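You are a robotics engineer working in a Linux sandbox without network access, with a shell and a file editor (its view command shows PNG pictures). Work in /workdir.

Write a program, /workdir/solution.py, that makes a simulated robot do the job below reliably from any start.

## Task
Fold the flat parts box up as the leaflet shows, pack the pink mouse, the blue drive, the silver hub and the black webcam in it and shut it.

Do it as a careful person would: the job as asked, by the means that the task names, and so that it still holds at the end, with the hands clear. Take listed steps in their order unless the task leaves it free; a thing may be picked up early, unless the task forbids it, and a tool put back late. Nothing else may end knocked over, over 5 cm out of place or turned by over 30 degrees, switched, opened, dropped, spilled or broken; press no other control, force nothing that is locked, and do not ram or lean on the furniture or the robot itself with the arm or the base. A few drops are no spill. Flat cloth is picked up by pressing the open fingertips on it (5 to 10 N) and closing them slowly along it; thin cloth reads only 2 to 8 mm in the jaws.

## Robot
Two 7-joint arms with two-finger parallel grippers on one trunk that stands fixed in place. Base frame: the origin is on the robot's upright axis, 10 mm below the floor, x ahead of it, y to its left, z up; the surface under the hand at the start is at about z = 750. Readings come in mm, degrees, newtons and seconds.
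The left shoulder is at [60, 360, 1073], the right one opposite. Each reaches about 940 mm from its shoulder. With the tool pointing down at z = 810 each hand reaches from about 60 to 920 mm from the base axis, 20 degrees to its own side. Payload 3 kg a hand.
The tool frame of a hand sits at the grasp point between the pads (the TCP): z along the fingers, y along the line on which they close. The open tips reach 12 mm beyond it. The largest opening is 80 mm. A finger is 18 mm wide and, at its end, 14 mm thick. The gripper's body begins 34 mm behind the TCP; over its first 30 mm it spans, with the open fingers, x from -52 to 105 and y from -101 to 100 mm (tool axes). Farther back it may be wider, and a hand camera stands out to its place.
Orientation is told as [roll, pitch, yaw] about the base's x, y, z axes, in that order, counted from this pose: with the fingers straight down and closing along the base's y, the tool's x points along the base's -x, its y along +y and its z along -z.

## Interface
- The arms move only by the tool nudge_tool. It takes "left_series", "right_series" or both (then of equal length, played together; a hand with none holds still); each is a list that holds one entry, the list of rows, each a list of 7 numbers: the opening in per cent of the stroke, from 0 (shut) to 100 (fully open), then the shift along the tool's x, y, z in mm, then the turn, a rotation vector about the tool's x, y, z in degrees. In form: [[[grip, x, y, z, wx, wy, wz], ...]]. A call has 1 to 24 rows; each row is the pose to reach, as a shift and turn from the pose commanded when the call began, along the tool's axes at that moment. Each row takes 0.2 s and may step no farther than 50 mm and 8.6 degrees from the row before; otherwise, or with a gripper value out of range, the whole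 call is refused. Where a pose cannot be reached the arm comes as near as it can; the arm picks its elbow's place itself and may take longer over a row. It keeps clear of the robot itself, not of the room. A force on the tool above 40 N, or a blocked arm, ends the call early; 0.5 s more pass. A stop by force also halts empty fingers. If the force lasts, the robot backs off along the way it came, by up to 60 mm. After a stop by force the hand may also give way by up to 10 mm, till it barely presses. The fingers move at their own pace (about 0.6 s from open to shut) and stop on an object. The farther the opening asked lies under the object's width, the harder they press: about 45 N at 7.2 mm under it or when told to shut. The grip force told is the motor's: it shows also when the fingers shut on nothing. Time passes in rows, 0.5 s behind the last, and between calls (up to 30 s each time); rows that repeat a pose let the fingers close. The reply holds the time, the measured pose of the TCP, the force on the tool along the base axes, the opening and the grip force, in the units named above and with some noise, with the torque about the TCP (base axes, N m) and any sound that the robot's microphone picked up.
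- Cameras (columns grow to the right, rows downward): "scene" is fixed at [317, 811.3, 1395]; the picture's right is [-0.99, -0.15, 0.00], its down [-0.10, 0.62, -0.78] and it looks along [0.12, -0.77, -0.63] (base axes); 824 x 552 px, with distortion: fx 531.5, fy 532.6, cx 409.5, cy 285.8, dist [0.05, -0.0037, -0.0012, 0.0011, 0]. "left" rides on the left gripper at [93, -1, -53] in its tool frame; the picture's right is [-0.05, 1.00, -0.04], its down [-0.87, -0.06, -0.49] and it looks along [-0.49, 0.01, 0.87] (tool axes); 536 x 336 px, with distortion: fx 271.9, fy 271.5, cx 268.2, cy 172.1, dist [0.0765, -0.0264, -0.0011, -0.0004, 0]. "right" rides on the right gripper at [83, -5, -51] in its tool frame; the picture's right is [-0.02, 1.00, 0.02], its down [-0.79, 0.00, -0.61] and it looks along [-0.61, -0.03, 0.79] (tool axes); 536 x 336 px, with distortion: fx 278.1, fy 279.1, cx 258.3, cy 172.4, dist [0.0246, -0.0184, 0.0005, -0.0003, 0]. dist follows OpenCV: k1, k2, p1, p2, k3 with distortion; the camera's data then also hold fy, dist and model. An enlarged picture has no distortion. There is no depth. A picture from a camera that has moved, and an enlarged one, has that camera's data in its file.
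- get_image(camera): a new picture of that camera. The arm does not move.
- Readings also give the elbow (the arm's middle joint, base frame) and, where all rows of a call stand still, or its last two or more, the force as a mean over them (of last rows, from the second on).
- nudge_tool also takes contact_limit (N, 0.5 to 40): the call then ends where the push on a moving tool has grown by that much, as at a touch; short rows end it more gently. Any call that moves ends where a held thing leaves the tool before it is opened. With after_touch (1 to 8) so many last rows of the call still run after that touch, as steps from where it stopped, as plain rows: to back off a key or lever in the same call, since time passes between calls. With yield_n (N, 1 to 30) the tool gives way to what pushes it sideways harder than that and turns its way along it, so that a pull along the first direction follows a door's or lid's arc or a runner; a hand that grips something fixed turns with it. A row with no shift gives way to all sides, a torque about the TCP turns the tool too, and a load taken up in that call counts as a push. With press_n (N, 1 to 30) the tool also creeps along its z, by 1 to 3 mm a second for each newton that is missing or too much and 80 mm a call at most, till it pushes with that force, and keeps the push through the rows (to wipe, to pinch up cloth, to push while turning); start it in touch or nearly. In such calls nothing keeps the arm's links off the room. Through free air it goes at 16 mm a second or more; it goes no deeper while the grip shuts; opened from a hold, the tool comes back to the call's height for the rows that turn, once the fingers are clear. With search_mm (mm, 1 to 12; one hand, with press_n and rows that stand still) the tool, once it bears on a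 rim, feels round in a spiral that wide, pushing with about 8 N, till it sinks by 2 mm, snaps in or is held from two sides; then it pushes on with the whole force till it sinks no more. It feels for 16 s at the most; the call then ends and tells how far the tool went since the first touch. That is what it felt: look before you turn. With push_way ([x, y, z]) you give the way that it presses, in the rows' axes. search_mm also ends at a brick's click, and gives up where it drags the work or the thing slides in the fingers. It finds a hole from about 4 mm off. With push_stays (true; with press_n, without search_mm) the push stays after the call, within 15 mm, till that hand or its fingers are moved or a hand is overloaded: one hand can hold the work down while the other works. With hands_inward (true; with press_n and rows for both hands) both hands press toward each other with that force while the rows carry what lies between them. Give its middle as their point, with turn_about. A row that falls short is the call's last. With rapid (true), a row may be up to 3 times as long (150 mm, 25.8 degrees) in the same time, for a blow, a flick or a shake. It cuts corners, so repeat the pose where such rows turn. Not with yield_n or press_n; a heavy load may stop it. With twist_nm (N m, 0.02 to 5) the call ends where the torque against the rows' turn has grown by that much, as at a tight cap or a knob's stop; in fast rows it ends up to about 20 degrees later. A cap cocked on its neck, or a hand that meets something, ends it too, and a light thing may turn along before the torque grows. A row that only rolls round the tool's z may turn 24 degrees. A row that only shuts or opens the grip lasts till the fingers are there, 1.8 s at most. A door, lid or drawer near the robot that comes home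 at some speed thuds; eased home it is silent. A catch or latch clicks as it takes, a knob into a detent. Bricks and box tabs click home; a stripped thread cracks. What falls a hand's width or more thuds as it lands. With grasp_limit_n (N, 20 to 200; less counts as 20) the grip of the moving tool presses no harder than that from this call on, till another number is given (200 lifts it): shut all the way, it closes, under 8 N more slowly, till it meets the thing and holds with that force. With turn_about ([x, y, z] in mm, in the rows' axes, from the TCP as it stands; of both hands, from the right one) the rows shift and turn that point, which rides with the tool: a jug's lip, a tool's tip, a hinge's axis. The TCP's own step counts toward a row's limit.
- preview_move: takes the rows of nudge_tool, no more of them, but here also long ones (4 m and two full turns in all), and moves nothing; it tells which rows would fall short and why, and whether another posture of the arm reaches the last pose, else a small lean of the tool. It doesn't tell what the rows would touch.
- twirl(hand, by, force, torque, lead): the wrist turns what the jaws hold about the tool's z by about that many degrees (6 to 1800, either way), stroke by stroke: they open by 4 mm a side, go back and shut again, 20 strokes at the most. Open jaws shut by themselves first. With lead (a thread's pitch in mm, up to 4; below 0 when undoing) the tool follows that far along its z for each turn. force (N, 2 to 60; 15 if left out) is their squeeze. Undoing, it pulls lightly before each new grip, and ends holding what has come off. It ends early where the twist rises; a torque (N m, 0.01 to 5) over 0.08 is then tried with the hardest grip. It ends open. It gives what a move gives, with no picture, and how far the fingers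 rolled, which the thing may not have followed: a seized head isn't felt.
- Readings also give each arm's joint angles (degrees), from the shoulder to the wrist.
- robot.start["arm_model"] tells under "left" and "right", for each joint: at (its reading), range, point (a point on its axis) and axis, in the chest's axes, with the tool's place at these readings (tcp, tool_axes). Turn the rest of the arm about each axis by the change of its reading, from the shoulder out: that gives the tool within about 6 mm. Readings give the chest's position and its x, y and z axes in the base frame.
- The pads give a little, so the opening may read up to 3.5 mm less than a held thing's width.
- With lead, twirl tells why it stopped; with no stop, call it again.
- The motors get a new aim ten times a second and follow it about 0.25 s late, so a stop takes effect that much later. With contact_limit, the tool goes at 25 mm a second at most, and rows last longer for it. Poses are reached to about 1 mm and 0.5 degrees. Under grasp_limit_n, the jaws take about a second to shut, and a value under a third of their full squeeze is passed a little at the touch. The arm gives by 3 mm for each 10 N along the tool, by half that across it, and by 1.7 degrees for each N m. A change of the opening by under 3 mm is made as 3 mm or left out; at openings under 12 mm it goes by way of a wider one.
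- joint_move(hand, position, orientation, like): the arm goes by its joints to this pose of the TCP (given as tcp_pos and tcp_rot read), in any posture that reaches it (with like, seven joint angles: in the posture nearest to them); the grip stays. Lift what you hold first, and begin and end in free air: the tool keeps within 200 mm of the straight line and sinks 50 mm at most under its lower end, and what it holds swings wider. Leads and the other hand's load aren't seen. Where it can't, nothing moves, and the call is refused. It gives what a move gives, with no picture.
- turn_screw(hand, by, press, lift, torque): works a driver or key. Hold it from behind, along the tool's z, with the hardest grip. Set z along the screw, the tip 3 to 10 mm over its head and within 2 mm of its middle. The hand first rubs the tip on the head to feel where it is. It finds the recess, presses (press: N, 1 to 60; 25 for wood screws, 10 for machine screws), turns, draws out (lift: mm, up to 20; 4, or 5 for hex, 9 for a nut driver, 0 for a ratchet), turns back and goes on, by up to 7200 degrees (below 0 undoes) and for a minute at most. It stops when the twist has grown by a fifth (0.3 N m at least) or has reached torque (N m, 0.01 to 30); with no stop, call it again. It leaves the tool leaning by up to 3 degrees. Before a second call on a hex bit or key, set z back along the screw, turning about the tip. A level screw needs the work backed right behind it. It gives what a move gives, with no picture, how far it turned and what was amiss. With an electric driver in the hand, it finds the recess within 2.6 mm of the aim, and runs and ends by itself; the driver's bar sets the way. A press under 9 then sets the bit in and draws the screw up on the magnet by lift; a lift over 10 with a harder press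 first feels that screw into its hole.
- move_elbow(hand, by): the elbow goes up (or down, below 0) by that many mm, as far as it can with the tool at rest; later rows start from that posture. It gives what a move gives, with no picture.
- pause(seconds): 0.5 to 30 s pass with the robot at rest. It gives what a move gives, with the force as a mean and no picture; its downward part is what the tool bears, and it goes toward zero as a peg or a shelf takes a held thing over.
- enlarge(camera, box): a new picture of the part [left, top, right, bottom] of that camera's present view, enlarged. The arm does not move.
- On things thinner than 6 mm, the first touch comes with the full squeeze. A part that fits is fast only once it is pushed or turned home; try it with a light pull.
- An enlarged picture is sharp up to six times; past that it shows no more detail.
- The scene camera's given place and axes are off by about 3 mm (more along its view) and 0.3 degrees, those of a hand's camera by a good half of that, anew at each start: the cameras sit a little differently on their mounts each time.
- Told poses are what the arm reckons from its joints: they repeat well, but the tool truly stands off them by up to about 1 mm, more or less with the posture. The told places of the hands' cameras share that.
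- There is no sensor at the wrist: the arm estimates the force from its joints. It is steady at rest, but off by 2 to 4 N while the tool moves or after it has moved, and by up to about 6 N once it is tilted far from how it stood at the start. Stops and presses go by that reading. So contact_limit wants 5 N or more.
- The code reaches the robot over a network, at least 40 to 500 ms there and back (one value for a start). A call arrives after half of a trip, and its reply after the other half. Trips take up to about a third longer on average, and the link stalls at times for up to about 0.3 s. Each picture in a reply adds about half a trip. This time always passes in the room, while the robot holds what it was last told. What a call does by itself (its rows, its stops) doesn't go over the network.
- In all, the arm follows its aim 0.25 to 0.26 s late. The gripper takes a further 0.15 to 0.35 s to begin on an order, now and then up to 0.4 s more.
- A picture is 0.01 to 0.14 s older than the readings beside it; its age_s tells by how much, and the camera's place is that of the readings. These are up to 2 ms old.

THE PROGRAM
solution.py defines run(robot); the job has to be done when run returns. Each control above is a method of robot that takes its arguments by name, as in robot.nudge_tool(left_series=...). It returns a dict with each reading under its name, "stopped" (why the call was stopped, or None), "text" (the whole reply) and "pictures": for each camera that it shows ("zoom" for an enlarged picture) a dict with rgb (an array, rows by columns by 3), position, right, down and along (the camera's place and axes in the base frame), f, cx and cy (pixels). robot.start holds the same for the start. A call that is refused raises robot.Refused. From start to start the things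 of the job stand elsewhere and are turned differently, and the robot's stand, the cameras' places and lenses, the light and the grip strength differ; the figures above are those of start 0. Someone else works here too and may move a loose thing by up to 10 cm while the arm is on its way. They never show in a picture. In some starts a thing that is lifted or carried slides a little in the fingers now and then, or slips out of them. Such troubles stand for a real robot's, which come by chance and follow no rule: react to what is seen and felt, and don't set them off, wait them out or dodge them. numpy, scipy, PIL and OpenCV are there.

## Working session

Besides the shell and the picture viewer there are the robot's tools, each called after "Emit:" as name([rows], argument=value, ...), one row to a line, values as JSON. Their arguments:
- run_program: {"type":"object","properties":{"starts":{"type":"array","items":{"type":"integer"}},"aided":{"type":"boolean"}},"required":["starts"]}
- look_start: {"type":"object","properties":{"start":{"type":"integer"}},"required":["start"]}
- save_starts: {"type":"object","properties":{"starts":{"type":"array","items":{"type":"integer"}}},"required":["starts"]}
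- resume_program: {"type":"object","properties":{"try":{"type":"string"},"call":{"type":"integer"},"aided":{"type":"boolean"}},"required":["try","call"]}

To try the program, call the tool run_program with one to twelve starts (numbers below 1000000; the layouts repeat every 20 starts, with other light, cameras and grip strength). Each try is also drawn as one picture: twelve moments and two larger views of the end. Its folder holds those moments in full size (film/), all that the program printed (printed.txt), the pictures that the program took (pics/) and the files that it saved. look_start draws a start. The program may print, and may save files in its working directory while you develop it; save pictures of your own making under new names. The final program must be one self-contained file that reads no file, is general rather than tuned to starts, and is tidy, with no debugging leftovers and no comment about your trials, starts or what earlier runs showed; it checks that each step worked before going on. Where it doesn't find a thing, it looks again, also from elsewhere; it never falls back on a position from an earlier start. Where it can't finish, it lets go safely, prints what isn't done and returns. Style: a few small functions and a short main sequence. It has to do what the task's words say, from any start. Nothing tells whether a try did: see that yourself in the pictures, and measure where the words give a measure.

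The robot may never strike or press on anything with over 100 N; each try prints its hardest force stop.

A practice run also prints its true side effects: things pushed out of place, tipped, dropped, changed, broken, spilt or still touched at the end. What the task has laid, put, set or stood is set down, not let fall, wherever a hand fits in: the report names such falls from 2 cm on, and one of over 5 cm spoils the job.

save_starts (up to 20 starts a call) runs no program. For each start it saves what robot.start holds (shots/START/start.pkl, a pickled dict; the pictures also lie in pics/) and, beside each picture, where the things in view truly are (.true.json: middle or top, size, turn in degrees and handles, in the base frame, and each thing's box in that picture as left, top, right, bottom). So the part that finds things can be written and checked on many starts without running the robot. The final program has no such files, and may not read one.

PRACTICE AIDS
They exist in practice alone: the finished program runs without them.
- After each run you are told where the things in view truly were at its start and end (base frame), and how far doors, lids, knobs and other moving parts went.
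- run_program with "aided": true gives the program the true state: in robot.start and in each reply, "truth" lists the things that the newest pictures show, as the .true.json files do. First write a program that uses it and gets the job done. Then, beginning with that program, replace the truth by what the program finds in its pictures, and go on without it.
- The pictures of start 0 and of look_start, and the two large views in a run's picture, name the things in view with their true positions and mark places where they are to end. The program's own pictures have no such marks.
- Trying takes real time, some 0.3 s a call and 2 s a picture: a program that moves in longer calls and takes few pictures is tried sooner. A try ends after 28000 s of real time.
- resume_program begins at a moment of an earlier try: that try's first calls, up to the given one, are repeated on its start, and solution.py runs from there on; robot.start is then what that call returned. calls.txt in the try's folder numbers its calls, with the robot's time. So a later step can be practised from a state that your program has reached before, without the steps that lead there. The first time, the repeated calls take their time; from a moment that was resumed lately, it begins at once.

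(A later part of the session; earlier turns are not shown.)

```bash
cd /workdir && cat src/10_geometry* src/20_blank* src/30_arm*
```

```text
"""Fold the flat parts box, pack the four things in it and shut it.

Lengths are in mm and angles in degrees. The box frame has its origin on the table under the
middle of the box's floor, y toward the lid and z up.
"""
import re
from collections import namedtuple
from contextlib import suppress
from functools import cached_property
from itertools import cycle, islice, product, tee

import cv2
import numpy as np
from scipy import ndimage
from scipy.optimize import least_squares
from scipy.spatial.distance import cdist
from scipy.spatial.transform import Rotation


class Trouble(Exception):
    """A step did not work out."""


# ---------------------------------------------------------------- geometry

def vec(*values):
    return np.array(values, float)


X, Y, UP = np.eye(3)
TOOL_DOWN = np.diag([-1.0, 1.0, -1.0])
TIP, FINGER, OPEN = 12.0, 13.0, 80.0  # tips beyond the TCP, their thickness, widest opening
Pose = namedtuple("Pose", "p R gap")


def turn(axis, angle):
    return Rotation.from_rotvec(np.multiply.outer(angle, axis), degrees=True).as_matrix()


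def heading(angle):
    return vec(np.cos(np.radians(angle)), np.sin(np.radians(angle)), 0)


def azimuth(v):
    return np.degrees(np.arctan2(v[..., 1], v[..., 0]))


def norm(v):
    return np.linalg.norm(v, axis=-1)


def along(corners, spacing):
    """Points along the line through the corners."""
    corners = np.asarray(corners, float)
    return np.vstack([np.linspace(a, b, int(norm(b - a) / spacing) + 2)
                      for a, b in zip(corners, corners[1:])])


def square_grid(reach, spacing):
    steps = np.arange(-reach, reach + spacing / 2, spacing)
    return np.dstack(np.meshgrid(steps, steps, 0))


def box_distance(points, low, high):
    """Signed distance of points from an axis-aligned box."""
    out = np.maximum(np.subtract(low, points), np.subtract(points, high))
    return norm(np.maximum(out, 0)) + np.minimum(out.max(-1), 0)


def tool(camera, lean=0, toward=0):
    """Tool axes: fingers down, camera toward one azimuth, wrist leaning toward another."""
    return turn(heading(toward + 90), lean) @ turn(UP, camera - 180) @ TOOL_DOWN


def tips(point, R, gap, side=None):
    """The pose with the middle of the fingertips at the point or, given a side (an azimuth),
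    the gripping edge of the fingertip on that side."""
    y = 0 if side is None else gap / 2 * np.sign(R[:, 1] @ heading(side))
    return Pose(point - R @ vec(0, y, TIP), R, gap)


def tip_of(pose):
    return pose.p + TIP * pose.R[:, 2]


def shifted(pose, by):
    return pose._replace(p=pose.p + by)


def swung(pivot, axis, angle):
    """The frame that is turned about the line through the pivot."""
    return Frame(pivot - turn(axis, angle) @ pivot, R=turn(axis, angle))


class Frame:
    """A place with its axes."""

    def __init__(self, origin, yaw=0.0, R=None):
        self.origin, self.R = np.array(origin, float), turn(UP, yaw) if R is None else R
        self.yaw = azimuth(self.R[:, 0])

    def to_base(self, points):
        return np.asarray(points, float) @ self.R.T + self.origin

    def to_local(self, points):
        return (np.asarray(points, float) - self.origin) @ self.R

    def place(self, pose):
        return Pose(self.to_base(pose.p), self.R @ pose.R, pose.gap)

    def relative(self, pose):
        return Pose(self.to_local(pose.p), self.R.T @ pose.R, pose.gap)

    def moved(self, x, y, yaw, z=0.0):
        return Frame(self.origin + (x, y, z), self.yaw + yaw)

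    def distance(self, other, radius):
        """How far a point that far from the origin lies from its place in the other frame."""
        return norm(other.origin - self.origin) + radius * norm(other.R[:, 0] - self.R[:, 0])


# ---------------------------------------------------------------- the blank

CARD, WALL = 3.0, 45.0  # its thickness, and the height of the box's walls
Panel = namedtuple("Panel", "parent outward hinge outline")


def mirrored(half):
    return half + [(-x, y) for x, y in reversed(half)]


def cut_blank():
    """The panels as they lie flat: parent, azimuth away from it, place of the crease, outline."""
    panels = {
        "floor": Panel(None, 0, 0, mirrored([(101.5, -81.5), (101.5, 81.5)])),
        "front wall": Panel("floor", -90, 81.5, mirrored([(102.5, -126.5), (102.5, -81.5)])),
        "wall top": Panel("front wall", -90, 126.5, mirrored([(98.5, -133.3), (98.5, -126.5)])),
        "inner wall": Panel("wall top", -90, 133.3, mirrored([(95.5, -175.3), (98.5, -133.3)])),
        "back wall": Panel("floor", 90, 81.5, mirrored([(101, 81.5), (101, 126.5)])),
        "lid": Panel("back wall", 90, 126.5, mirrored([(97.2, 126.5), (97.2, 279.3)])),
        "flap": Panel("lid", 90, 279.3, mirrored([(91.5, 279.3), (80, 315.5)])),
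    }
    for side, sign, outward in (("right", 1, 0), ("left", -1, 180)):
        for name, parent, way, hinge, outline in (
            ("side", "floor", outward, 101.5,
             [(101.5, -78.3), (146.5, -78.3), (146.5, 78.3), (101.5, 78.3)]),
            ("back ear", f"{side} side", 90, 78.3,
             [(104, 78.3), (144.5, 78.3), (144.5, 110), (134.5, 130), (104, 130)]),
            ("front ear", f"{side} side", -90, 78.3,
             [(104, -136.5), (134, -136.5), (144, -116), (144, -78.3), (104, -78.3)]),
            ("wing", "lid", outward, 97.2,
             [(97.2, 131.5), (106, 134), (118, 146), (133.2, 172), (133.2, 258), (97.2, 272)]),
        ):
            panels[f"{side} {name}"] = Panel(parent, way, hinge,
                                             [(sign * x, y) for x, y in outline][::sign])
    return panels


PANELS = cut_blank()


def folded(name, angles, points=None):
    """Where points of a panel (its outline if none are given) are at these crease angles."""
    points = np.array(PANELS[name].outline if points is None else points, float)
    if points.shape[1] == 2:
        points = np.column_stack([points, np.full(len(points), CARD / 2)])
    while (panel := PANELS[name]).parent:
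        pivot = heading(panel.outward) * panel.hinge + UP * CARD / 2
        points = (points - pivot) @ turn(heading(panel.outward - 90), angles.get(name, 0)).T + pivot
        name = panel.parent
    return points


def edges(angles, spacing=12):
    """Points along the edges of all panels."""
    outlines = [folded(name, angles) for name in PANELS]
    return np.vstack([along([*corners, corners[0]], spacing) for corners in outlines])


def standing_edges(angles):
    points = edges(angles)
    return points[points[:, 2] > 2 * CARD]


def faces(angles, names=PANELS):
    """The outlines of both faces of these panels."""
    return [folded(name, angles, [(*corner, z) for corner in PANELS[name].outline])
            for name in names for z in (0, CARD)]



# ---------------------------------------------------------------- the arms

HAND_BOXES = [((-22, -101, -60), (22, 101, -34)), ((-32, -101, -140), (32, 101, -60)),
              ((-52, -40, -80), (-20, 40, -40)), ((20, -12, -95), (80, 12, -55))]
FINGER_BOXES = [((-9, 0, -7), (9, FINGER, TIP)), ((-10, 4, -16), (10, 20, -7)),
                ((-11, 8, -34), (11, 26, -16))]


class Arm:
    """One arm: a model of its links, and the calls that move it. Poses are in the box frame."""

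    def __init__(self, cell, name):
        start = cell.robot.start
        self.cell, self.robot, self.name = cell, cell.robot, name
        self.model = {key: np.array(value) for key, value in start["arm_model"][name].items()}
        self.chest = vec(*start["chest position"])
        self.shoulder = self.chest + self.model["point"][0]
        self.sign = self.model["axis"][0][2]
        self.commanded = hand = cell.box.place(self.measured())
        self.camera = (start["pictures"][name]["position"] - hand.p) @ hand.R
        self.mount = np.zeros(7)  # the camera's error: shift, turn, and pixels lost at an edge
        self.white = None         # the table's colour in that camera

    @property
    def aim(self):
        return self.cell.box.relative(self.commanded)

    @aim.setter
    def aim(self, pose):
        self.commanded = self.cell.box.place(pose)

    def read(self, key):
        return np.array(self.cell.reply[f"{self.name}_{key}"], float)

    def measured(self):
        R = Rotation.from_euler("xyz", self.read("tcp_rot"), degrees=True).as_matrix() @ TOOL_DOWN
        return self.cell.box.relative(Pose(self.read("tcp_pos"), R, float(self.read("finger_gap"))))

    def force(self):
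        return self.read("contact_force") @ self.cell.box.R

    def joints(self):
        return self.read("joint angles")

    def links(self, q):
        """Joint points, joint axes, tool place and tool axes for rows of joint angles."""
        R, shift, points, axes = np.tile(np.eye(3), (len(q), 1, 1)), self.chest, [], []
        model = self.model
        for axis, point, angle in zip(model["axis"], model["point"], (q - model["at"]).T):
            points.append(R @ point + shift)
            axes.append(R @ axis)
            R = R @ turn(axis, angle)
            shift = points[-1] - R @ point
        return np.array(points), np.array(axes), R @ model["tcp"] + shift, R @ model["tool_axes"].T

    def solve(self, poses, swivel=0.0):
        """Joint angles for the poses, and the degrees to spare before a joint's limit."""
        p, R, _ = map(np.array, zip(*map(self.cell.box.place, poses)))
        q = np.tile(vec(0, 15, 0, 120, 0, 50, 0), (len(p), 1))
        bearing = azimuth(p - 200 * R[:, :, 2] - self.shoulder)
        q[:, 0], q[:, 2] = self.sign * bearing - 0.8 * swivel, swivel
        q[:, 6] = self.sign * (bearing - azimuth(R[:, :, 0]) + 180)
        liked = q.copy()
        for pull in [0.6] * 9 + [0] * 3:
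            points, axes, at, now = self.links(q)
            error = np.hstack([(p - at) / 300, np.cross(now, R, axis=1).sum(2) / 2])[..., None]
            J = np.dstack([np.cross(axes, at - points) / 300, axes]).transpose(1, 2, 0)
            Jt = J.transpose(0, 2, 1)
            step = np.radians((liked - q) * (0, 0, pull, 0, pull, 0, 0))[..., None]
            step = (step + Jt @ np.linalg.solve(J @ Jt + 1e-4 * np.eye(6), error - J @ step))[..., 0]
            q += np.degrees(step / np.maximum(1, 2 * np.abs(step).max(1, keepdims=True)))
        q[:, 6] = (q[:, 6] + 225) % 360 - 225
        low, high = self.model["range"].T
        low = np.maximum(low, (-180, -180, -180, 35, -180, -180, -360))  # the elbow stays bent
        spare = np.minimum(q - low, high - q).min(1)
        return q, np.where(norm(error[..., 0]) < 0.003, spare, -90)

    def balls(self, q):
        """The arm as balls (centres, radii): first its foot, last its hand."""
        (_, shoulder, _, elbow, wrist, _, flange), axes, p, R = self.links(np.atleast_2d(q))
        x, y, z = R.transpose(2, 0, 1)
        upper, fore = self.sign * axes[2], self.sign * axes[4]
        balls = [(shoulder - UP * d, r) for d, r in ((290, 90), (200, 68), (120, 64))]
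        balls += [(shoulder + axes[1] * d, 62) for d in (-60, 60)]
        balls += [(shoulder + upper * d, 60) for d in (130, 235)]
        balls += [(elbow + axes[3] * d, 58) for d in (-55, 55)]
        balls += [(wrist - fore * d + axes[5] * s, r) for d, s, r in (
            (295, 0, 58), (220, 0, 58), (175, 45, 45), (130, 72, 35), (90, 82, 35), (50, 88, 36),
            (0, 82, 50), (0, 35, 50), (0, -5, 50))]
        balls += [(flange - z * d, 48) for d in (145, 107, 71, 35)]
        balls += [(p - z * d + y * s, r) for d, r in ((120, 30), (88, 34), (58, 27))
                  for s in (-77, -38, 0, 38, 77)]
        balls += [(p - z * 62 - x * 28 + y * s, 27) for s in (-25, 25)]
        balls += [(p + R @ (self.camera - (3, 0, 8)), 26)]
        return np.stack([ball[0] for ball in balls], 1), vec(*[ball[1] for ball in balls])

    def clearance(self, pose, q, card, things):
        """How far the hand and the forearm stay from points on the card and on things,
        and the fingers from the latter."""
        points = np.vstack([card, things, UP * 1e4])
        local = (points - pose.p) @ pose.R
        boxes = HAND_BOXES + [(self.camera - (22, 18, 26), self.camera + (15, 18, 10))]
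        gaps = [box_distance(local, *box).min() for box in boxes]
        local[:, 1] = np.abs(local[:, 1]) - pose.gap / 2
        gaps += [box_distance(local[len(card):], *box).min() for box in FINGER_BOXES]
        centres, radii = self.balls(q)
        return min(*gaps, (cdist(self.cell.box.to_base(points), centres[0]) - radii)[:, :22].min())

    def jump(self, pose, q):
        """Go to the pose by the joints."""
        p, R, _ = self.cell.box.place(pose)
        angles = Rotation.from_matrix(R @ TOOL_DOWN).as_euler("xyz", degrees=True)
        try:
            self.cell.reply = self.robot.joint_move(hand=self.name, position=p.tolist(),
                                                    orientation=angles.tolist(), like=q.tolist())
        except self.robot.Refused as refusal:
            raise Trouble(f"the {self.name} arm finds no way: {refusal}") from None
        self.aim = pose._replace(gap=self.aim.gap)
        self.check()

    def move(self, *poses, step=30, settle=0, **options):
        """Go through the poses in straight lines, at most step mm a row. Card that slides out
        of the fingers does not end the move."""
        path = [self.aim]
        for pose in poses:
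            last = path[-1]
            swing = Rotation.from_matrix(last.R.T @ pose.R).as_rotvec(degrees=True)
            count = int(max(norm(pose.p - last.p) / step, norm(swing) / 6)) + 1
            path += [Pose(last.p + (pose.p - last.p) * t, last.R @ turn(swing, t), pose.gap)
                     for t in np.arange(1, count + 1) / count]
        path = path[1:] + path[-1:] * settle
        while path:
            part, path, (p, R, _) = path[:24], path[24:], self.aim
            rows = vec(*[(np.clip(100 * pose.gap / OPEN, 0, 100), *(pose.p - p) @ R,
                          *Rotation.from_matrix(R.T @ pose.R).as_rotvec(degrees=True)) for pose in part])
            self.cell.reply = self.robot.nudge_tool(**{f"{self.name}_series": [rows.tolist()]}, **options)
            self.aim = part[-1]
            if slid := re.search(r"row (\d+).*left the tool", self.cell.reply["stopped"] or ""):
                self.sync()
                return self.move(*part[min(int(slid[1]), len(part)) - 1:], *path, step=step, **options)
            self.check()

    def check(self):
        reply = self.cell.reply
        if reply["stopped"] or "out of reach" in reply["text"]:
            self.sync()
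            raise Trouble(f"the {self.name} arm {reply['stopped'] or 'does not reach'}")

    def sync(self):
        """Take the measured pose as the commanded one; right after a stop and in free air."""
        self.aim = self.measured()._replace(gap=self.aim.gap)

    def grip(self, gap, **options):
        self.move(self.aim._replace(gap=gap), settle=1, **options)

    def press(self, way, force, *poses, **options):
        """Push that way with that force while going through the poses."""
        self.move(*poses, press_n=force, push_way=(way @ self.aim.R).tolist(), **options)

    def back_off(self, *shifts, step=20):
        """Leave a contact by these shifts, one after the other."""
        self.move(*[shifted(self.aim, by) for by in np.cumsum(shifts, 0)], step=step)
        self.sync()
```

```bash
cd /workdir && cat src/40_plan* src/60_crease*
```

```text
# ---------------------------------------------------------------- keeping clear

LEAFLET_HALF, LEAFLET_HEIGHT, LEAFLET_SLOPE = 210.0, 265.0, 54.0
ARM_MARGIN, LEAFLET_MARGIN, AMPLE = 22.0, 6.0, 20.0
SWIVELS = vec(0, -30, 30, -55, 55)

# A way to do something: poses to go through, the card's edges at each of them (or at all of
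# them), and what else tells this way from the others.
Way = namedtuple("Way", "arm poses card how", defaults=(None, None))


class Cell:
    """The two arms and what is known about the table."""

    def __init__(self, robot):
        self.robot, self.reply = robot, robot.start
        self.box = Frame((0, 0, 745))             # the plain table frame until the box is found
        self.angles = dict.fromkeys(PANELS, 0.0)  # how far each panel is folded
        self.leaflet = Frame((1e4, 0, 0))         # the middle of its foot, with x pointing into it
        self.things = {}                          # frames of the loose things
        self.table = None                         # on its near edge, with x pointing into it
        self.arms = self.left, self.right = Arm(self, "left"), Arm(self, "right")

    def other(self, arm):
        return self.right if arm is self.left else self.left


def leaflet_distance(cell, points):
    x, y, z = np.moveaxis(cell.leaflet.to_local(points), -1, 0)
    cos, sin, _ = heading(LEAFLET_SLOPE)
    face = np.maximum.reduce([z * cos - x * sin, z - LEAFLET_HEIGHT, -x])
    beside = np.abs(y) - LEAFLET_HALF
    return np.where(beside > 0, np.hypot(np.maximum(face, 0), beside), face)


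def room(cell, arm, q, others):
    """For rows of joint angles, the mm to spare from the leaflet, the table, the arm's own
    foot and the other arm in those postures."""
    (centres, radii), (theirs, their_radii) = arm.balls(q), cell.other(arm).balls(others)
    apart = np.min([(cdist(centres.reshape(-1, 3), balls) - their_radii).min(1) for balls in theirs], 0)
    spare = [leaflet_distance(cell, centres) - radii - LEAFLET_MARGIN,
             2 * (centres[:, 3:22, 2] - radii[3:22] - cell.box.origin[2]),
             apart.reshape(len(centres), -1) - radii - ARM_MARGIN]
    spare += [norm(centres[:, 15:] - centres[:, [k]]) - radii[15:] - radii[k] - 10 for k in range(5)]
    return np.min([part.min(1) for part in spare], 0)


def travel(cell, arm, pose, swivel=0.0):
    """Take the hand through free air to the pose, by a detour if the direct way is tight."""
    start, end = arm.joints(), arm.solve([pose], swivel)[0][0]
    lowest = cell.box.origin[2] + min(arm.aim.p[2], pose.p[2]) - 12

    def spare_along(a, b):
        t = np.linspace(0, 1, 13)[:, None, None]
        path = (a * (1 - t) + b * t).reshape(-1, 7)
        return np.minimum(room(cell, arm, path, cell.other(arm).joints()),
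                          2 * (arm.links(path)[2][:, 2] - lowest)).reshape(13, -1)

    direct = spare_along(start, end)
    enough = min(direct[0, 0], direct[-1, 0], AMPLE) - 3
    if direct.min() < enough:
        detours = [Pose(p + vec(dx, -arm.sign * dy, dz) @ cell.box.R, cell.box.R.T @ R, pose.gap)
                   for p, R in product((arm.aim.p, pose.p), arm.links(np.linspace(start, end, 5))[3])
                   for dx, dy, dz in product((-80, 0, 80), (0, 70, 160), (20, 110))]
        via, spare = arm.solve(detours)
        spare = np.min([spare_along(start, via).min(0), spare_along(via, end).min(0), 3 * spare], 0)
        best = np.argmax(np.minimum(spare, enough) - (norm(via - start) + norm(via - end)) / 200)
        if max(spare[best], direct.min()) < min(enough, -8):
            raise Trouble(f"the {arm.name} arm has no clear way")
        if spare[best] > direct.min():
            arm.jump(detours[best], via[best])
    arm.jump(pose, end)


def safe_height(cell):
    """The height at which the fingertips pass over the card and see it well."""
    return standing_edges(cell.angles)[:, 2].max(initial=70) + 40


def rise(cell, arm, height=None):
    """Lift the fingertips straight up to a safe height."""
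    missing = (height or safe_height(cell)) - tip_of(arm.measured())[2]
    if missing > 3:
        arm.back_off(UP * missing)


def let_go(cell, arm):
    if arm.aim.gap < 32:
        arm.grip(32)
    rise(cell, arm)


def withdraw(cell):
    """Open and lift both hands, whatever they were doing."""
    for arm in cell.arms[::-1]:
        with suppress(Trouble):
            let_go(cell, arm)


def attempt(cell, step, *arguments, tries=4):
    """Do the step; where it goes wrong, take the hands off and begin it again."""
    for remaining in reversed(range(tries)):
        try:
            return step(cell, *arguments)
        except Trouble as trouble:
            print(f"{step.__name__}: {trouble}")
            withdraw(cell)
            if not remaining:
                raise


def overhead(cell, arm, x, y, height):
    """The pose over a place in the base frame, with the camera looking away from the robot."""
    return tips(cell.box.to_local((x, y, cell.box.origin[2] + height)), tool(180 - cell.box.yaw),
                arm.aim.gap)


def parking(cell, arm):
    return overhead(cell, arm, 440, -arm.sign * 520, 280)


def stand_by(cell, arm):
    """Take the arm to its own side, out of the other one's way."""
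    if norm(parking(cell, arm).p - arm.aim.p) > 30:
        rise(cell, arm)
        travel(cell, arm, parking(cell, arm))


def hovering(cell, pose):
    return shifted(pose, UP * max(0, safe_height(cell) - tip_of(pose)[2]))


def upright(pose):
    return tips(tip_of(pose), tool(azimuth(pose.R[:, 0])), pose.gap)


def rate(cell, way, alone, things, helper):
    """How well the arm goes that way (-inf: not at all), with the best swivel of its elbow and
    the pose to begin from."""
    arm, other, above = way.arm, cell.other(way.arm), hovering(cell, way.poses[0])
    others = other.solve([parking(cell, other)])[0] if alone else other.joints()
    path = [upright(above) if alone else above, above, *way.poses]
    q, spare = arm.solve(path * len(SWIVELS), np.repeat(SWIVELS, len(path)))
    spare = np.minimum(room(cell, arm, q, others), 3 * (spare - 2)).reshape(len(SWIVELS), -1).min(1)
    q = q.reshape(len(SWIVELS), -1, 7)
    spare = np.minimum(spare.clip(max=AMPLE), 85 - np.abs(np.diff(q, axis=1)).max((1, 2)))
    cards = way.card or [standing_edges(cell.angles)]
    for k in np.flatnonzero(spare > -8):
        spare[k] = min(spare[k], 4 * min(map(arm.clearance, way.poses, q[k, 2:], cycle(cards), cycle([things]))))
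    scores = np.where(spare > -8, spare - np.abs(SWIVELS) / 12, -np.inf)
    if helper:
        scores += room(cell, arm, q[:, -1], other.solve(helper)[0]).clip(max=5)
    return scores.max(), SWIVELS[np.argmax(scores)], path[0]


def reach(cell, ways, alone=True, touching=None, helper=()):
    """Choose one of the ways, of equal ones the first, and take its hand over its first pose.
    Unless the other hand is needed where it is, that one makes room. Helper tells poses that
    the other hand is to take while this one stays at the way's end."""
    things = cell.box.to_local(thing_points(cell, but=touching))
    scores, swivels, begins = zip(*[rate(cell, way, alone, things, helper) for way in ways])
    best = int(np.argmax(scores - np.linspace(0, 8, len(ways))))
    if scores[best] == -np.inf:
        raise Trouble("no hand finds room")
    arm = ways[best].arm
    if alone:
        stand_by(cell, cell.other(arm))
    rise(cell, arm)
    travel(cell, arm, begins[best], swivels[best])
    return ways[best]


def descend(cell, arm, pose, **options):
    """Come down to the pose from over it, with the fingers set before."""
    arm.move(hovering(cell, pose))
    arm.grip(pose.gap)
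    arm.move(shifted(pose, UP * 25), step=20, **options)
    arm.move(pose, step=8, **options)


# ---------------------------------------------------------------- creasing a flat panel

ROLL, LEVEL, GRIP_STEP, ANCHOR_FORCE = 26.0, -2.0, 3.1, 25.0


def sprung(angle):
    """About where a crease comes to rest after it was bent to that angle."""
    return 0.59 * (angle - 12)


class Crease:
    """Poses of a hand that folds a panel: one fingertip, the anchor, stands on the card inside
    the crease and the hand rolls about it, while the other finger takes the panel's edge along."""

    def __init__(self, name, station, flip, angle):
        panel = PANELS[name]
        self.outward, self.flip, self.out = panel.outward, flip, heading(panel.outward)
        self.width = np.max(np.array(panel.outline) @ self.out[:2]) - panel.hinge
        reach, self.edge_height, _ = heading(angle) * self.width
        self.inset = min(FINGER + OPEN - reach - 4, 1.25 * self.width)
        self.wide = self.inset - FINGER + reach + 4
        self.anchor = self.out * (panel.hinge - self.inset) + np.abs(self.out[[1, 0, 2]]) * station

    def pose(self, roll, gap, height=1):
        cos, sin, _ = heading(roll) * (FINGER + gap / 2)
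        R = tool(self.outward + self.flip, -roll, self.outward)
        return tips(self.anchor + self.out * cos + UP * (height + sin), R, gap)

    def edge_gap(self, roll, on_pad):
        """The opening that reaches the panel's edge, which lies that high on the pad."""
        cos, sin, _ = heading(roll + LEVEL) * self.inset
        return cos + np.sqrt(max(self.width ** 2 - (sin + on_pad) ** 2, 200)) - FINGER

    def bending_gap(self, angle):
        """The opening at which the rolled hand has bent the panel over to that angle."""
        offset = self.inset * heading(angle)[1] + CARD / 2 * (1 + heading(angle)[0])
        return offset / heading(angle - ROLL - LEVEL)[1] - FINGER


def draw_off_leaflet(cell):
    """Slide the flat blank under two fingertips till a hand fits between it and the leaflet."""
    lacking = 15 - leaflet_distance(cell, cell.box.to_base((212, 0, 46)))
    if lacking > 0:
        arm, (near,), *_ = reach(cell, [Way(cell.left, [tips(vec(0, 50, 3), tool(180), OPEN)])])
        descend(cell, arm, near)
        arm.press(-UP, 10, settle=6)
        arm.press(-UP, 10, shifted(near, -1.3 * lacking * X), step=3)
        cell.box = Frame(cell.box.to_base(-1.3 * lacking * X), cell.box.yaw)
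        rise(cell, arm)


def anchored(arm, crease, poses, force, rows=2):
    """Go through the poses, a few at a time, with the anchor pressed down. The box frame is eased
    sideways so that the table's friction takes a share of the pinch."""
    for first in range(0, len(poses), rows):
        arm.press(-UP, force, *poses[first:first + rows], push_stays=True, grasp_limit_n=20)
        box, excess = arm.cell.box, arm.force() * (1, 1, 0) - crease.out * force / 5
        arm.cell.box = Frame(box.to_base(excess / 12), box.yaw)


def roll_edge(arm, crease, first_roll, last_roll):
    """Set the anchor down, pinch the panel's edge and roll it up. A finger that slides on the
    table under load would jam, so it is brought to a flat panel's edge beforehand."""
    if first_roll == LEVEL:
        arm.move(*[crease.pose(LEVEL, crease.wide - by, CARD) for by in (0, 7)], step=2, settle=2)
        first_force, touch, squeeze = ANCHOR_FORCE, 8, 5
    else:
        arm.move(crease.pose(first_roll, crease.wide), step=3)
        first_force, touch, squeeze = 13, 3, 3
    anchored(arm, crease, [arm.aim] * 5, first_force, 5)
    arm.aim = crease.pose(first_roll, arm.aim.gap)
    for gap in arm.aim.gap - GRIP_STEP * np.arange(1, 5):
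        anchored(arm, crease, [crease.pose(first_roll, gap + 2)._replace(gap=gap)] * 2, first_force)
        if arm.read("grip_force") > touch:
            break
    anchored(arm, crease, [arm.aim] * 3, ANCHOR_FORCE, 3)
    on_pad = max(0, crease.edge_height - CARD - (crease.wide + 9) * heading(first_roll)[1])
    offset = arm.measured().gap - crease.edge_gap(first_roll, on_pad)
    poses, aim = [], arm.aim.gap
    for roll in np.arange(last_roll, first_roll + 1, -2.5)[::-1]:
        gap = crease.edge_gap(roll, on_pad) + offset
        aim -= GRIP_STEP * max(0, np.ceil((aim - gap + squeeze) / GRIP_STEP))
        poses.append(crease.pose(roll, gap)._replace(gap=aim))
    anchored(arm, crease, poses, ANCHOR_FORCE)


def lift_off(arm, crease, roll, gap):
    """Open to that gap with the anchor down, so that the panel springs back, and lift the hand."""
    gaps = np.arange(gap, arm.measured().gap, -4)[::-1]
    anchored(arm, crease, [crease.pose(roll, wider) for wider in gaps], 12, 4)
    arm.back_off(16 * UP, step=6)
    arm.move(crease.pose(roll, OPEN, 18), step=6)


def bend_over(arm, crease, angle):
    """Shut the rolled hand till the panel is bent to that angle."""
    gap = arm.aim.gap
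    while arm.measured().gap > crease.bending_gap(angle) + 1.5 and gap > 4:
        gap -= GRIP_STEP
        anchored(arm, crease, [crease.pose(ROLL, gap + 2)._replace(gap=gap)] * 2, 16)


def pinch_panel(cell, name, stations, angle):
    """Raise a flat panel by one pinch, and bend it over to that angle once it is high enough."""
    def ways():
        for station, flip in product(stations, (90, -90)):
            crease = Crease(name, station, flip, 0)
            poses = [crease.pose(LEVEL, crease.wide), crease.pose(ROLL, 40)]
            yield Way(cell.left, poses, [standing_edges({**cell.angles, name: 0, "back wall": 0})], (station, flip))

    arm, _, _, how = approach(cell, list(ways()), name)
    rest = cell.angles[name]
    if rest > sprung(angle) - 14:
        return True
    crease = Crease(name, *how, rest)
    first_roll = LEVEL if rest < 8 else max((crease.edge_height - 18) / 1.55, 0.5)
    last_roll, squeeze = (20, 6) if rest < 8 else (ROLL, 3)
    descend(cell, arm, crease.pose(first_roll, crease.wide, 9))
    roll_edge(arm, crease, first_roll, last_roll, squeeze, 27)
    if rest > 28:
        bend_over(arm, crease, angle)
    lift_off(arm, crease, last_roll, crease.edge_gap(last_roll, 0) + 6)
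    cell.angles[name] = sprung(40 if rest < 8 else angle if rest > 28 else 70)
    return False


def crease_panel(cell, name, stations, angle):
    if not any(attempt(cell, pinch_panel, name, stations, angle) for _ in range(14)):
        raise Trouble(f"the {name} does not stay up")
```

```bash
cd /workdir && cat src/45_sight* src/46_things* src/50_look*
```

```text
# ---------------------------------------------------------------- pictures

CARD_BROWN = 0.22
MOUNT_SPREAD = vec(1, 1, 2, 0.12, 0.12, 0.12, 0.5)


class View:
    """A picture of a hand's camera, without distortion, and where it was taken from."""

    def __init__(self, arm):
        picture = arm.robot.get_image(camera=arm.name)["pictures"][arm.name]
        self.arm = arm
        self.K = vec((picture["f"], 0, picture["cx"]),
                     (0, picture.get("fy", picture["f"]), picture["cy"]), (0, 0, 1))
        self.told = Frame(picture["position"],
                          R=vec(picture["right"], picture["down"], picture["along"]).T)
        self.mount(arm.mount)
        rgb, dist = np.float32(picture["rgb"]), np.float32(picture.get("dist", np.zeros(5)))
        self.colour = np.log(cv2.undistort(cv2.GaussianBlur(rgb, (0, 0), 1), self.K, dist) + 6)
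        self.seen = np.uint8(cv2.undistort(np.ones(rgb.shape[:2]), self.K, dist) > 0.99)
        self.mask_robot()
        if arm.white is None:
            arm.white = self.table_colour()

    def mask_robot(self):
        hand, other = self.arm.cell.box.place(self.arm.measured()), self.arm.cell.other(self.arm)
        for sign in (-1, 1):
            finger = [(x, sign * (hand.gap / 2 + y), z) for x in (-14, 14)
                      for y, z in ((-4, 16), (18, 16), (31, -30), (-4, -30))]
            pixels = np.int32(self.project(hand.p + finger @ hand.R.T))
            cv2.fillConvexPoly(self.seen, cv2.convexHull(pixels), 0)
        centres, radii = other.balls(other.joints())
        centres = self.camera.to_local(centres[0])
        grazing = np.sqrt(np.maximum(norm(centres) ** 2 - (radii + 6) ** 2, 1))
        self.seen[(self.rays @ centres.T > grazing).any(2)] = 0

    def table_colour(self):
        table = (650, 0, self.arm.cell.box.origin[2]) + square_grid(220, 5) * (1, 2, 1)
        colours = np.dstack([self.sample(part * self.seen, table) for part in cv2.split(self.colour)])
        return np.median(colours[(np.ptp(colours, axis=2) < 0.25) & (colours[..., 1] > 4)], 0)

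    def mount(self, error):
        """Correct the camera's told place by a shift and a turn along its own axes."""
        self.camera = Frame(self.told.to_base(error[:3]), R=self.told.R @ turn(error[3:6], 1))

    def project(self, points):
        rays = self.camera.to_local(points) @ self.K.T
        return rays[..., :2] / np.maximum(rays[..., 2:], 1)

    def sample(self, layer, points, outside=0):
        rows_columns = np.moveaxis(self.project(points), -1, 0)[::-1]
        return ndimage.map_coordinates(layer, rows_columns, float, order=1, cval=outside)

    @cached_property
    def rays(self):
        """The direction of each pixel in the camera's axes."""
        rays = np.dstack([*np.indices(self.seen.shape)[::-1], np.ones(self.seen.shape)])
        rays = rays @ np.linalg.inv(self.K).T
        return rays / norm(rays)[..., None]

    @cached_property
    def tint(self):
        """Brightness, red over green and green over blue, as logarithms against the table."""
        red, green, blue = np.moveaxis(self.colour - self.arm.white, -1, 0)
        return green, red - green, green - blue

    @cached_property
    def card(self):
        """1 where the picture shows card, -1 where it shows something else, 0 where nothing."""
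        _, reddish, yellowish = self.tint
        brown = reddish + yellowish - 2 * np.maximum(reddish - yellowish - 0.1, 0)
        return np.where(cv2.medianBlur(np.float32(brown), 5) > CARD_BROWN, 1, -1) * self.seen

    @cached_property
    def off_card(self):
        """The signed distance in pixels from the edge of the card."""
        outside, inside = (ndimage.distance_transform_edt(part) for part in (self.card < 1, self.card > -1))
        return cv2.GaussianBlur(outside - inside + self.card / 2, (0, 0), 1)


def covered(eye, outlines, points):
    """Which points lie, seen from the eye, within one of the convex outlines."""
    within = np.zeros(len(points), bool)
    for rays in (corners - eye for corners in outlines):
        walls = np.cross(rays, np.roll(rays, -1, 0))
        within |= ((points - eye) @ walls.T * (walls @ rays.mean(0)) > 0).all(1)
    return within


def silhouette(eye, outlines, spacing):
    """Points on the silhouette of the outlines, and the ways outward from them."""
    points, ways = [], []
    for corners in outlines:
        for a, b in zip(corners, np.roll(corners, -1, 0)):
            count = int(norm(b - a) / spacing) + 1
            way = np.cross(np.cross(b - a, a - corners.mean(0)), b - a)
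            points += [a + (b - a) * (k + 0.5) / count for k in range(count)]
            ways += [way / norm(way)] * count
    points, ways = np.array(points), np.array(ways)
    free = ~(covered(eye, outlines, points + 0.2 * ways) | covered(eye, outlines, points + 6 * ways))
    return points[free], ways[free]


def search(views, outlines, frame, reach, swing):
    """The place within that reach and swing where the outlines best match the card in view."""
    rims = [silhouette(frame.to_local(view.camera.origin), outlines, 25) for view in views]
    while reach > 4:
        steps, band = np.linspace(-reach, reach, 31 if reach > 40 else 9), np.clip(reach / 2, 4, 14)
        shifts = vec(*product(steps, steps, [0]))
        yaws = np.linspace(-swing, swing, max(7, int(swing / 6) * 2 + 1))
        scores = -np.add.outer(np.abs(yaws) * 3, norm(shifts)) / 1000
        for (k, yaw), (view, (points, ways)) in product(enumerate(yaws), zip(views, rims)):
            inner, outer = (view.sample(view.card, frame.moved(0, 0, yaw).to_base(points + by * ways)
                                        + shifts[:, None]) for by in (-band, band))
            scores[k] += (np.maximum(inner, 0) * np.maximum(-outer, 0) + np.minimum(inner, 0) / 2).sum(1)
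        k, n = np.unravel_index(scores.argmax(), scores.shape)
        frame = frame.moved(*shifts[n, :2], yaws[k])
        reach, swing = 1.3 * (steps[1] - steps[0]), 1.3 * (yaws[1] - yaws[0])
    return frame


def misfit(view, outlines, frame):
    """A function that tells, for a frame near the given one, by how many pixels the points of
    the silhouette miss the card's edge."""
    points, _ = silhouette(frame.to_local(view.camera.origin), outlines, 5)
    well_seen = cv2.erode(view.seen, np.ones((13, 13)), borderValue=0)
    points = points[view.sample(well_seen, frame.to_base(points)) > 0.5]
    return lambda near: view.sample(view.off_card, near.to_base(points), 9) - view.arm.mount[6]


def locate(views, outlines, frame, reach, swing):
    """The frame nearby that fits best, and the share of the silhouette that then fits."""
    frame = search(views, outlines, frame, reach, swing)
    misses = [misfit(view, outlines, frame) for view in views]
    result = least_squares(
        lambda x: np.concatenate([x / (8, 8, 3), *[miss(frame.moved(*x)) for miss in misses]]),
        np.zeros(3), loss="cauchy")
    return frame.moved(*result.x), np.sum(np.abs(result.fun[3:]) < 2 + reach / 60) / max(len(result.fun), 60)


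def calibrate(cell, views):
    """Fit the flat blank's place and both cameras' mounts to pictures from several sides."""
    misses = [misfit(view, faces({}), cell.box) for view in views]

    def residuals(x):
        cell.left.mount, cell.right.mount = mounts = x[3:].reshape(2, -1)
        for view in views:
            view.mount(view.arm.mount)
        return np.concatenate([*mounts / MOUNT_SPREAD, *[miss(cell.box.moved(*x[:3])) for miss in misses]])

    x = np.zeros(17)
    for loss in ("soft_l1", "cauchy"):
        x = least_squares(residuals, x, loss=loss, max_nfev=40).x
    if np.mean(np.abs(residuals(x)) < 2) < 0.7:
        raise Trouble("the blank's pictures do not agree")
    cell.box = cell.box.moved(*x[:3])


# ---------------------------------------------------------------- the loose things

# A kind of thing: its usual size, the level at which its looks are matched, how much a pixel is
# like it, its shape within a window (half sizes), and its place in the box.
Kind = namedtuple("Kind", "size level likeness shape window place")
THINGS = {
    "pink mouse": Kind(
        vec(92, 54, 31), 14, lambda view: 3 * (view.tint[1] - view.tint[2]) - 0.3,
        lambda x, y: np.hypot(x / 46, y / 27) < 1, (58, 39), Frame((-50, -20, CARD), 133)),
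    "blue drive": Kind(
        vec(75, 45, 17), 9, lambda view: -2.5 * (view.tint[1] + view.tint[2]) - 0.4,
        lambda x, y: (x < 40) & (y < 24), (52, 35), Frame((-21, 48, CARD), 0)),
    "silver hub": Kind(  # known by its row of four dark ports
        vec(88, 30, 18), 18, lambda view: 1.5 * ndimage.black_tophat(view.colour[..., 0], 15),
        lambda x, y: (x < 36) & (np.abs(x % 19 - 9.5) < 3.5) & (y < 7), (40, 12),
        Frame((56, 24, CARD), 117)),
    "black webcam": Kind(
        vec(72, 31, 26), 13, lambda view: -2 * (view.colour - view.arm.white).max(2) - 0.9,
        lambda x, y: (x < 39) & (y < 16), (54, 32), Frame((21, -25, CARD), 134)),
}
LIKE_ENOUGH = 0.75


def thing_points(cell, but=None):
    """Points on the tops of the loose things."""
    grid = square_grid(1, 0.25) * 0.54 + 1.08 * UP
    tops = [frame.to_base(grid * THINGS[name].size) for name, frame in cell.things.items() if name != but]
    return np.reshape(tops, (-1, 3))


def spot(view, name, around, reach):
    """How well the thing matches the picture within that reach of a point, and where it does."""
    kind, grid, patch = THINGS[name], around + square_grid(reach + 60, 2), square_grid(60, 2)
    likeness = view.sample(np.clip(kind.likeness(view), 0, 1) * view.seen, grid + UP * kind.level)
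    ripple = np.indices(likeness.shape).sum(0) % 2 * 0.06  # keeps faint marks from matching
    picture, best = np.float32(ndimage.gaussian_filter(likeness, 1) + ripple), (0, None)
    for yaw in range(0, 180, 3):
        x, y, _ = np.moveaxis(np.abs(Frame((0, 0, 0), yaw).to_local(patch)), -1, 0)
        window = np.float32((x < kind.window[0]) & (y < kind.window[1]))
        pattern = ndimage.gaussian_filter(np.float32(kind.shape(x, y)), 1.2)
        scores = cv2.matchTemplate(picture, pattern, cv2.TM_CCOEFF_NORMED, mask=window)
        _, score, _, (column, row) = cv2.minMaxLoc(scores)
        if score > best[0]:
            best = score, Frame(grid[row + len(patch) // 2, column + len(patch) // 2], yaw)
    return best


# ---------------------------------------------------------------- looking

LOOKOUTS = [(350, -200), (350, 200), (560, -150), (560, 200), (400, -20), (420, -380)]
LOOKOUT_HEIGHT = 330
LEAFLET_DRAWINGS = [  # its brown drawings, as (along the foot, up the slope)
    [(158, 54), (96, 90), (46, 54), (116, 20)], [(-74, 86), (-132, 86), (-132, 18), (-74, 18)],
    [(-110, 140), (-160, 170), (-194, 144), (-144, 116)]]


def lookouts(cell):
    """Pictures of the table from one place after another."""
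    for x, y in LOOKOUTS:
        arm = cell.left if y > 0 else cell.right
        reach(cell, [Way(arm, [overhead(cell, arm, x, y, LOOKOUT_HEIGHT)])])
        yield View(arm)


def find_outlines(name, views, outlines, guess, swing):
    """Look for the outlines in more and more of the views."""
    seen = [next(views)]
    for view in views:
        seen.append(view)
        frame, share = locate(seen, outlines, guess, 260, swing)
        if share > 0.5:
            return frame
    raise Trouble(f"the {name} is nowhere to be seen")


def find_box(cell, views):
    guess = Frame((540, 150, cell.box.origin[2]))
    cell.box = find_outlines("box", views, faces(cell.angles), guess, 90)


def find_leaflet(cell, views):
    cos, sin, _ = heading(LEAFLET_SLOPE)
    drawings = [vec(*[(up * cos, y, up * sin) for y, up in corners]) for corners in LEAFLET_DRAWINGS]
    cell.leaflet = find_outlines("leaflet", views, drawings, Frame((780, 100, cell.box.origin[2])), 40)


def find_thing(cell, name, views):
    for view in views:
        score, frame = spot(view, name, vec(580, -60, cell.box.origin[2]), 360)
        if score > LIKE_ENOUGH and leaflet_distance(cell, frame.origin + UP * 20) > 0:
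            cell.things[name] = frame
            return
    raise Trouble(f"the {name} is nowhere to be seen")


def find_table_edge(cell, views):
    """The line on the robot's side of the box that has table on one side and not on the other."""
    def tints(view, points):
        return np.dstack([view.sample(np.where(view.seen, part, np.nan), points, np.nan)
                          for part in view.tint]) / (0.25, 0.06, 0.06)

    def scores(yaw):
        lines = middles[:, None] + np.outer(np.arange(-450, 450, 8), heading(yaw + 90))
        for view in views:
            inner, outer = (np.mean([tints(view, lines + side * by * heading(yaw)) for by in (4, 8)], 0)
                            for side in (1, -1))
            telling = (norm(inner) < 1.3) & (outer[..., 1:].sum(2) < 4)
            yield np.where(telling, np.clip(norm(inner - outer) - 0.4, 0, 0.6), 0).sum(1)

    middles = cell.box.origin - np.outer(np.arange(80, cell.box.origin[0] - 230, 4), X)
    yaws = np.arange(-24, 25)
    k, n = np.unravel_index(np.argmax([sum(scores(yaw)) for yaw in yaws]), (len(yaws), len(middles)))
    cell.table = Frame(middles[n], yaws[k])


def feel_table(cell):
    """Find the table's height by touching the blank."""
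    arm, (near,), *_ = reach(cell, [Way(cell.left, [tips(UP * 24, tool(camera), 40)])
                                    for camera in (90, 180)])
    arm.move(near, step=20)
    arm.press(-UP, 9, settle=22)
    if arm.force()[2] < 5:
        raise Trouble("the table is not to be felt")
    cell.box = cell.box.moved(0, 0, 0, tip_of(arm.measured())[2] - CARD)


def views_of_blank(cell):
    for arm, middle, cameras in ((cell.left, (0, 60, 230), (0, 90, 180, -90)),
                                 (cell.right, (0, -20, 230), (180, -90, 0))):
        for camera in cameras:
            with suppress(Trouble):
                reach(cell, [Way(arm, [tips(middle + back * heading(camera), tool(camera), OPEN)])
                             for back in (80, 0)])
                yield View(arm)


def survey(cell):
    """Find the blank, the leaflet and the things."""
    for arm in cell.arms:
        rise(cell, arm, LOOKOUT_HEIGHT)
    views = iter(tee(lookouts(cell), 5 + len(THINGS)))
    find_box(cell, next(views))
    find_leaflet(cell, next(views))
    feel_table(cell)
    find_box(cell, next(views))
    find_leaflet(cell, next(views))
    around = [*islice(next(views), 2), *views_of_blank(cell)]
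    calibrate(cell, around)
    find_table_edge(cell, around)
    for name in THINGS:
        find_thing(cell, name, next(views))


def look(cell, arm, *loose):
    """Find the box again in a new picture, with the angles of the loose panels."""
    view = View(arm)
    frame, share = locate([view], faces(cell.angles), cell.box, 24, 8)
    if share > 0.4:
        cell.box = frame
    else:
        find_box(cell, lookouts(cell))
    return share > 0.4


def approach(cell, ways, *loose, helper=()):
    """Like reach, with a look at the box from over the first pose."""
    for _ in range(4):
        way, expected = reach(cell, ways, helper=helper), cell.box
        if look(cell, way.arm, *loose) and expected.distance(cell.box, 150) < 20:
            return way
    raise Trouble("the box is not where it seemed")
```

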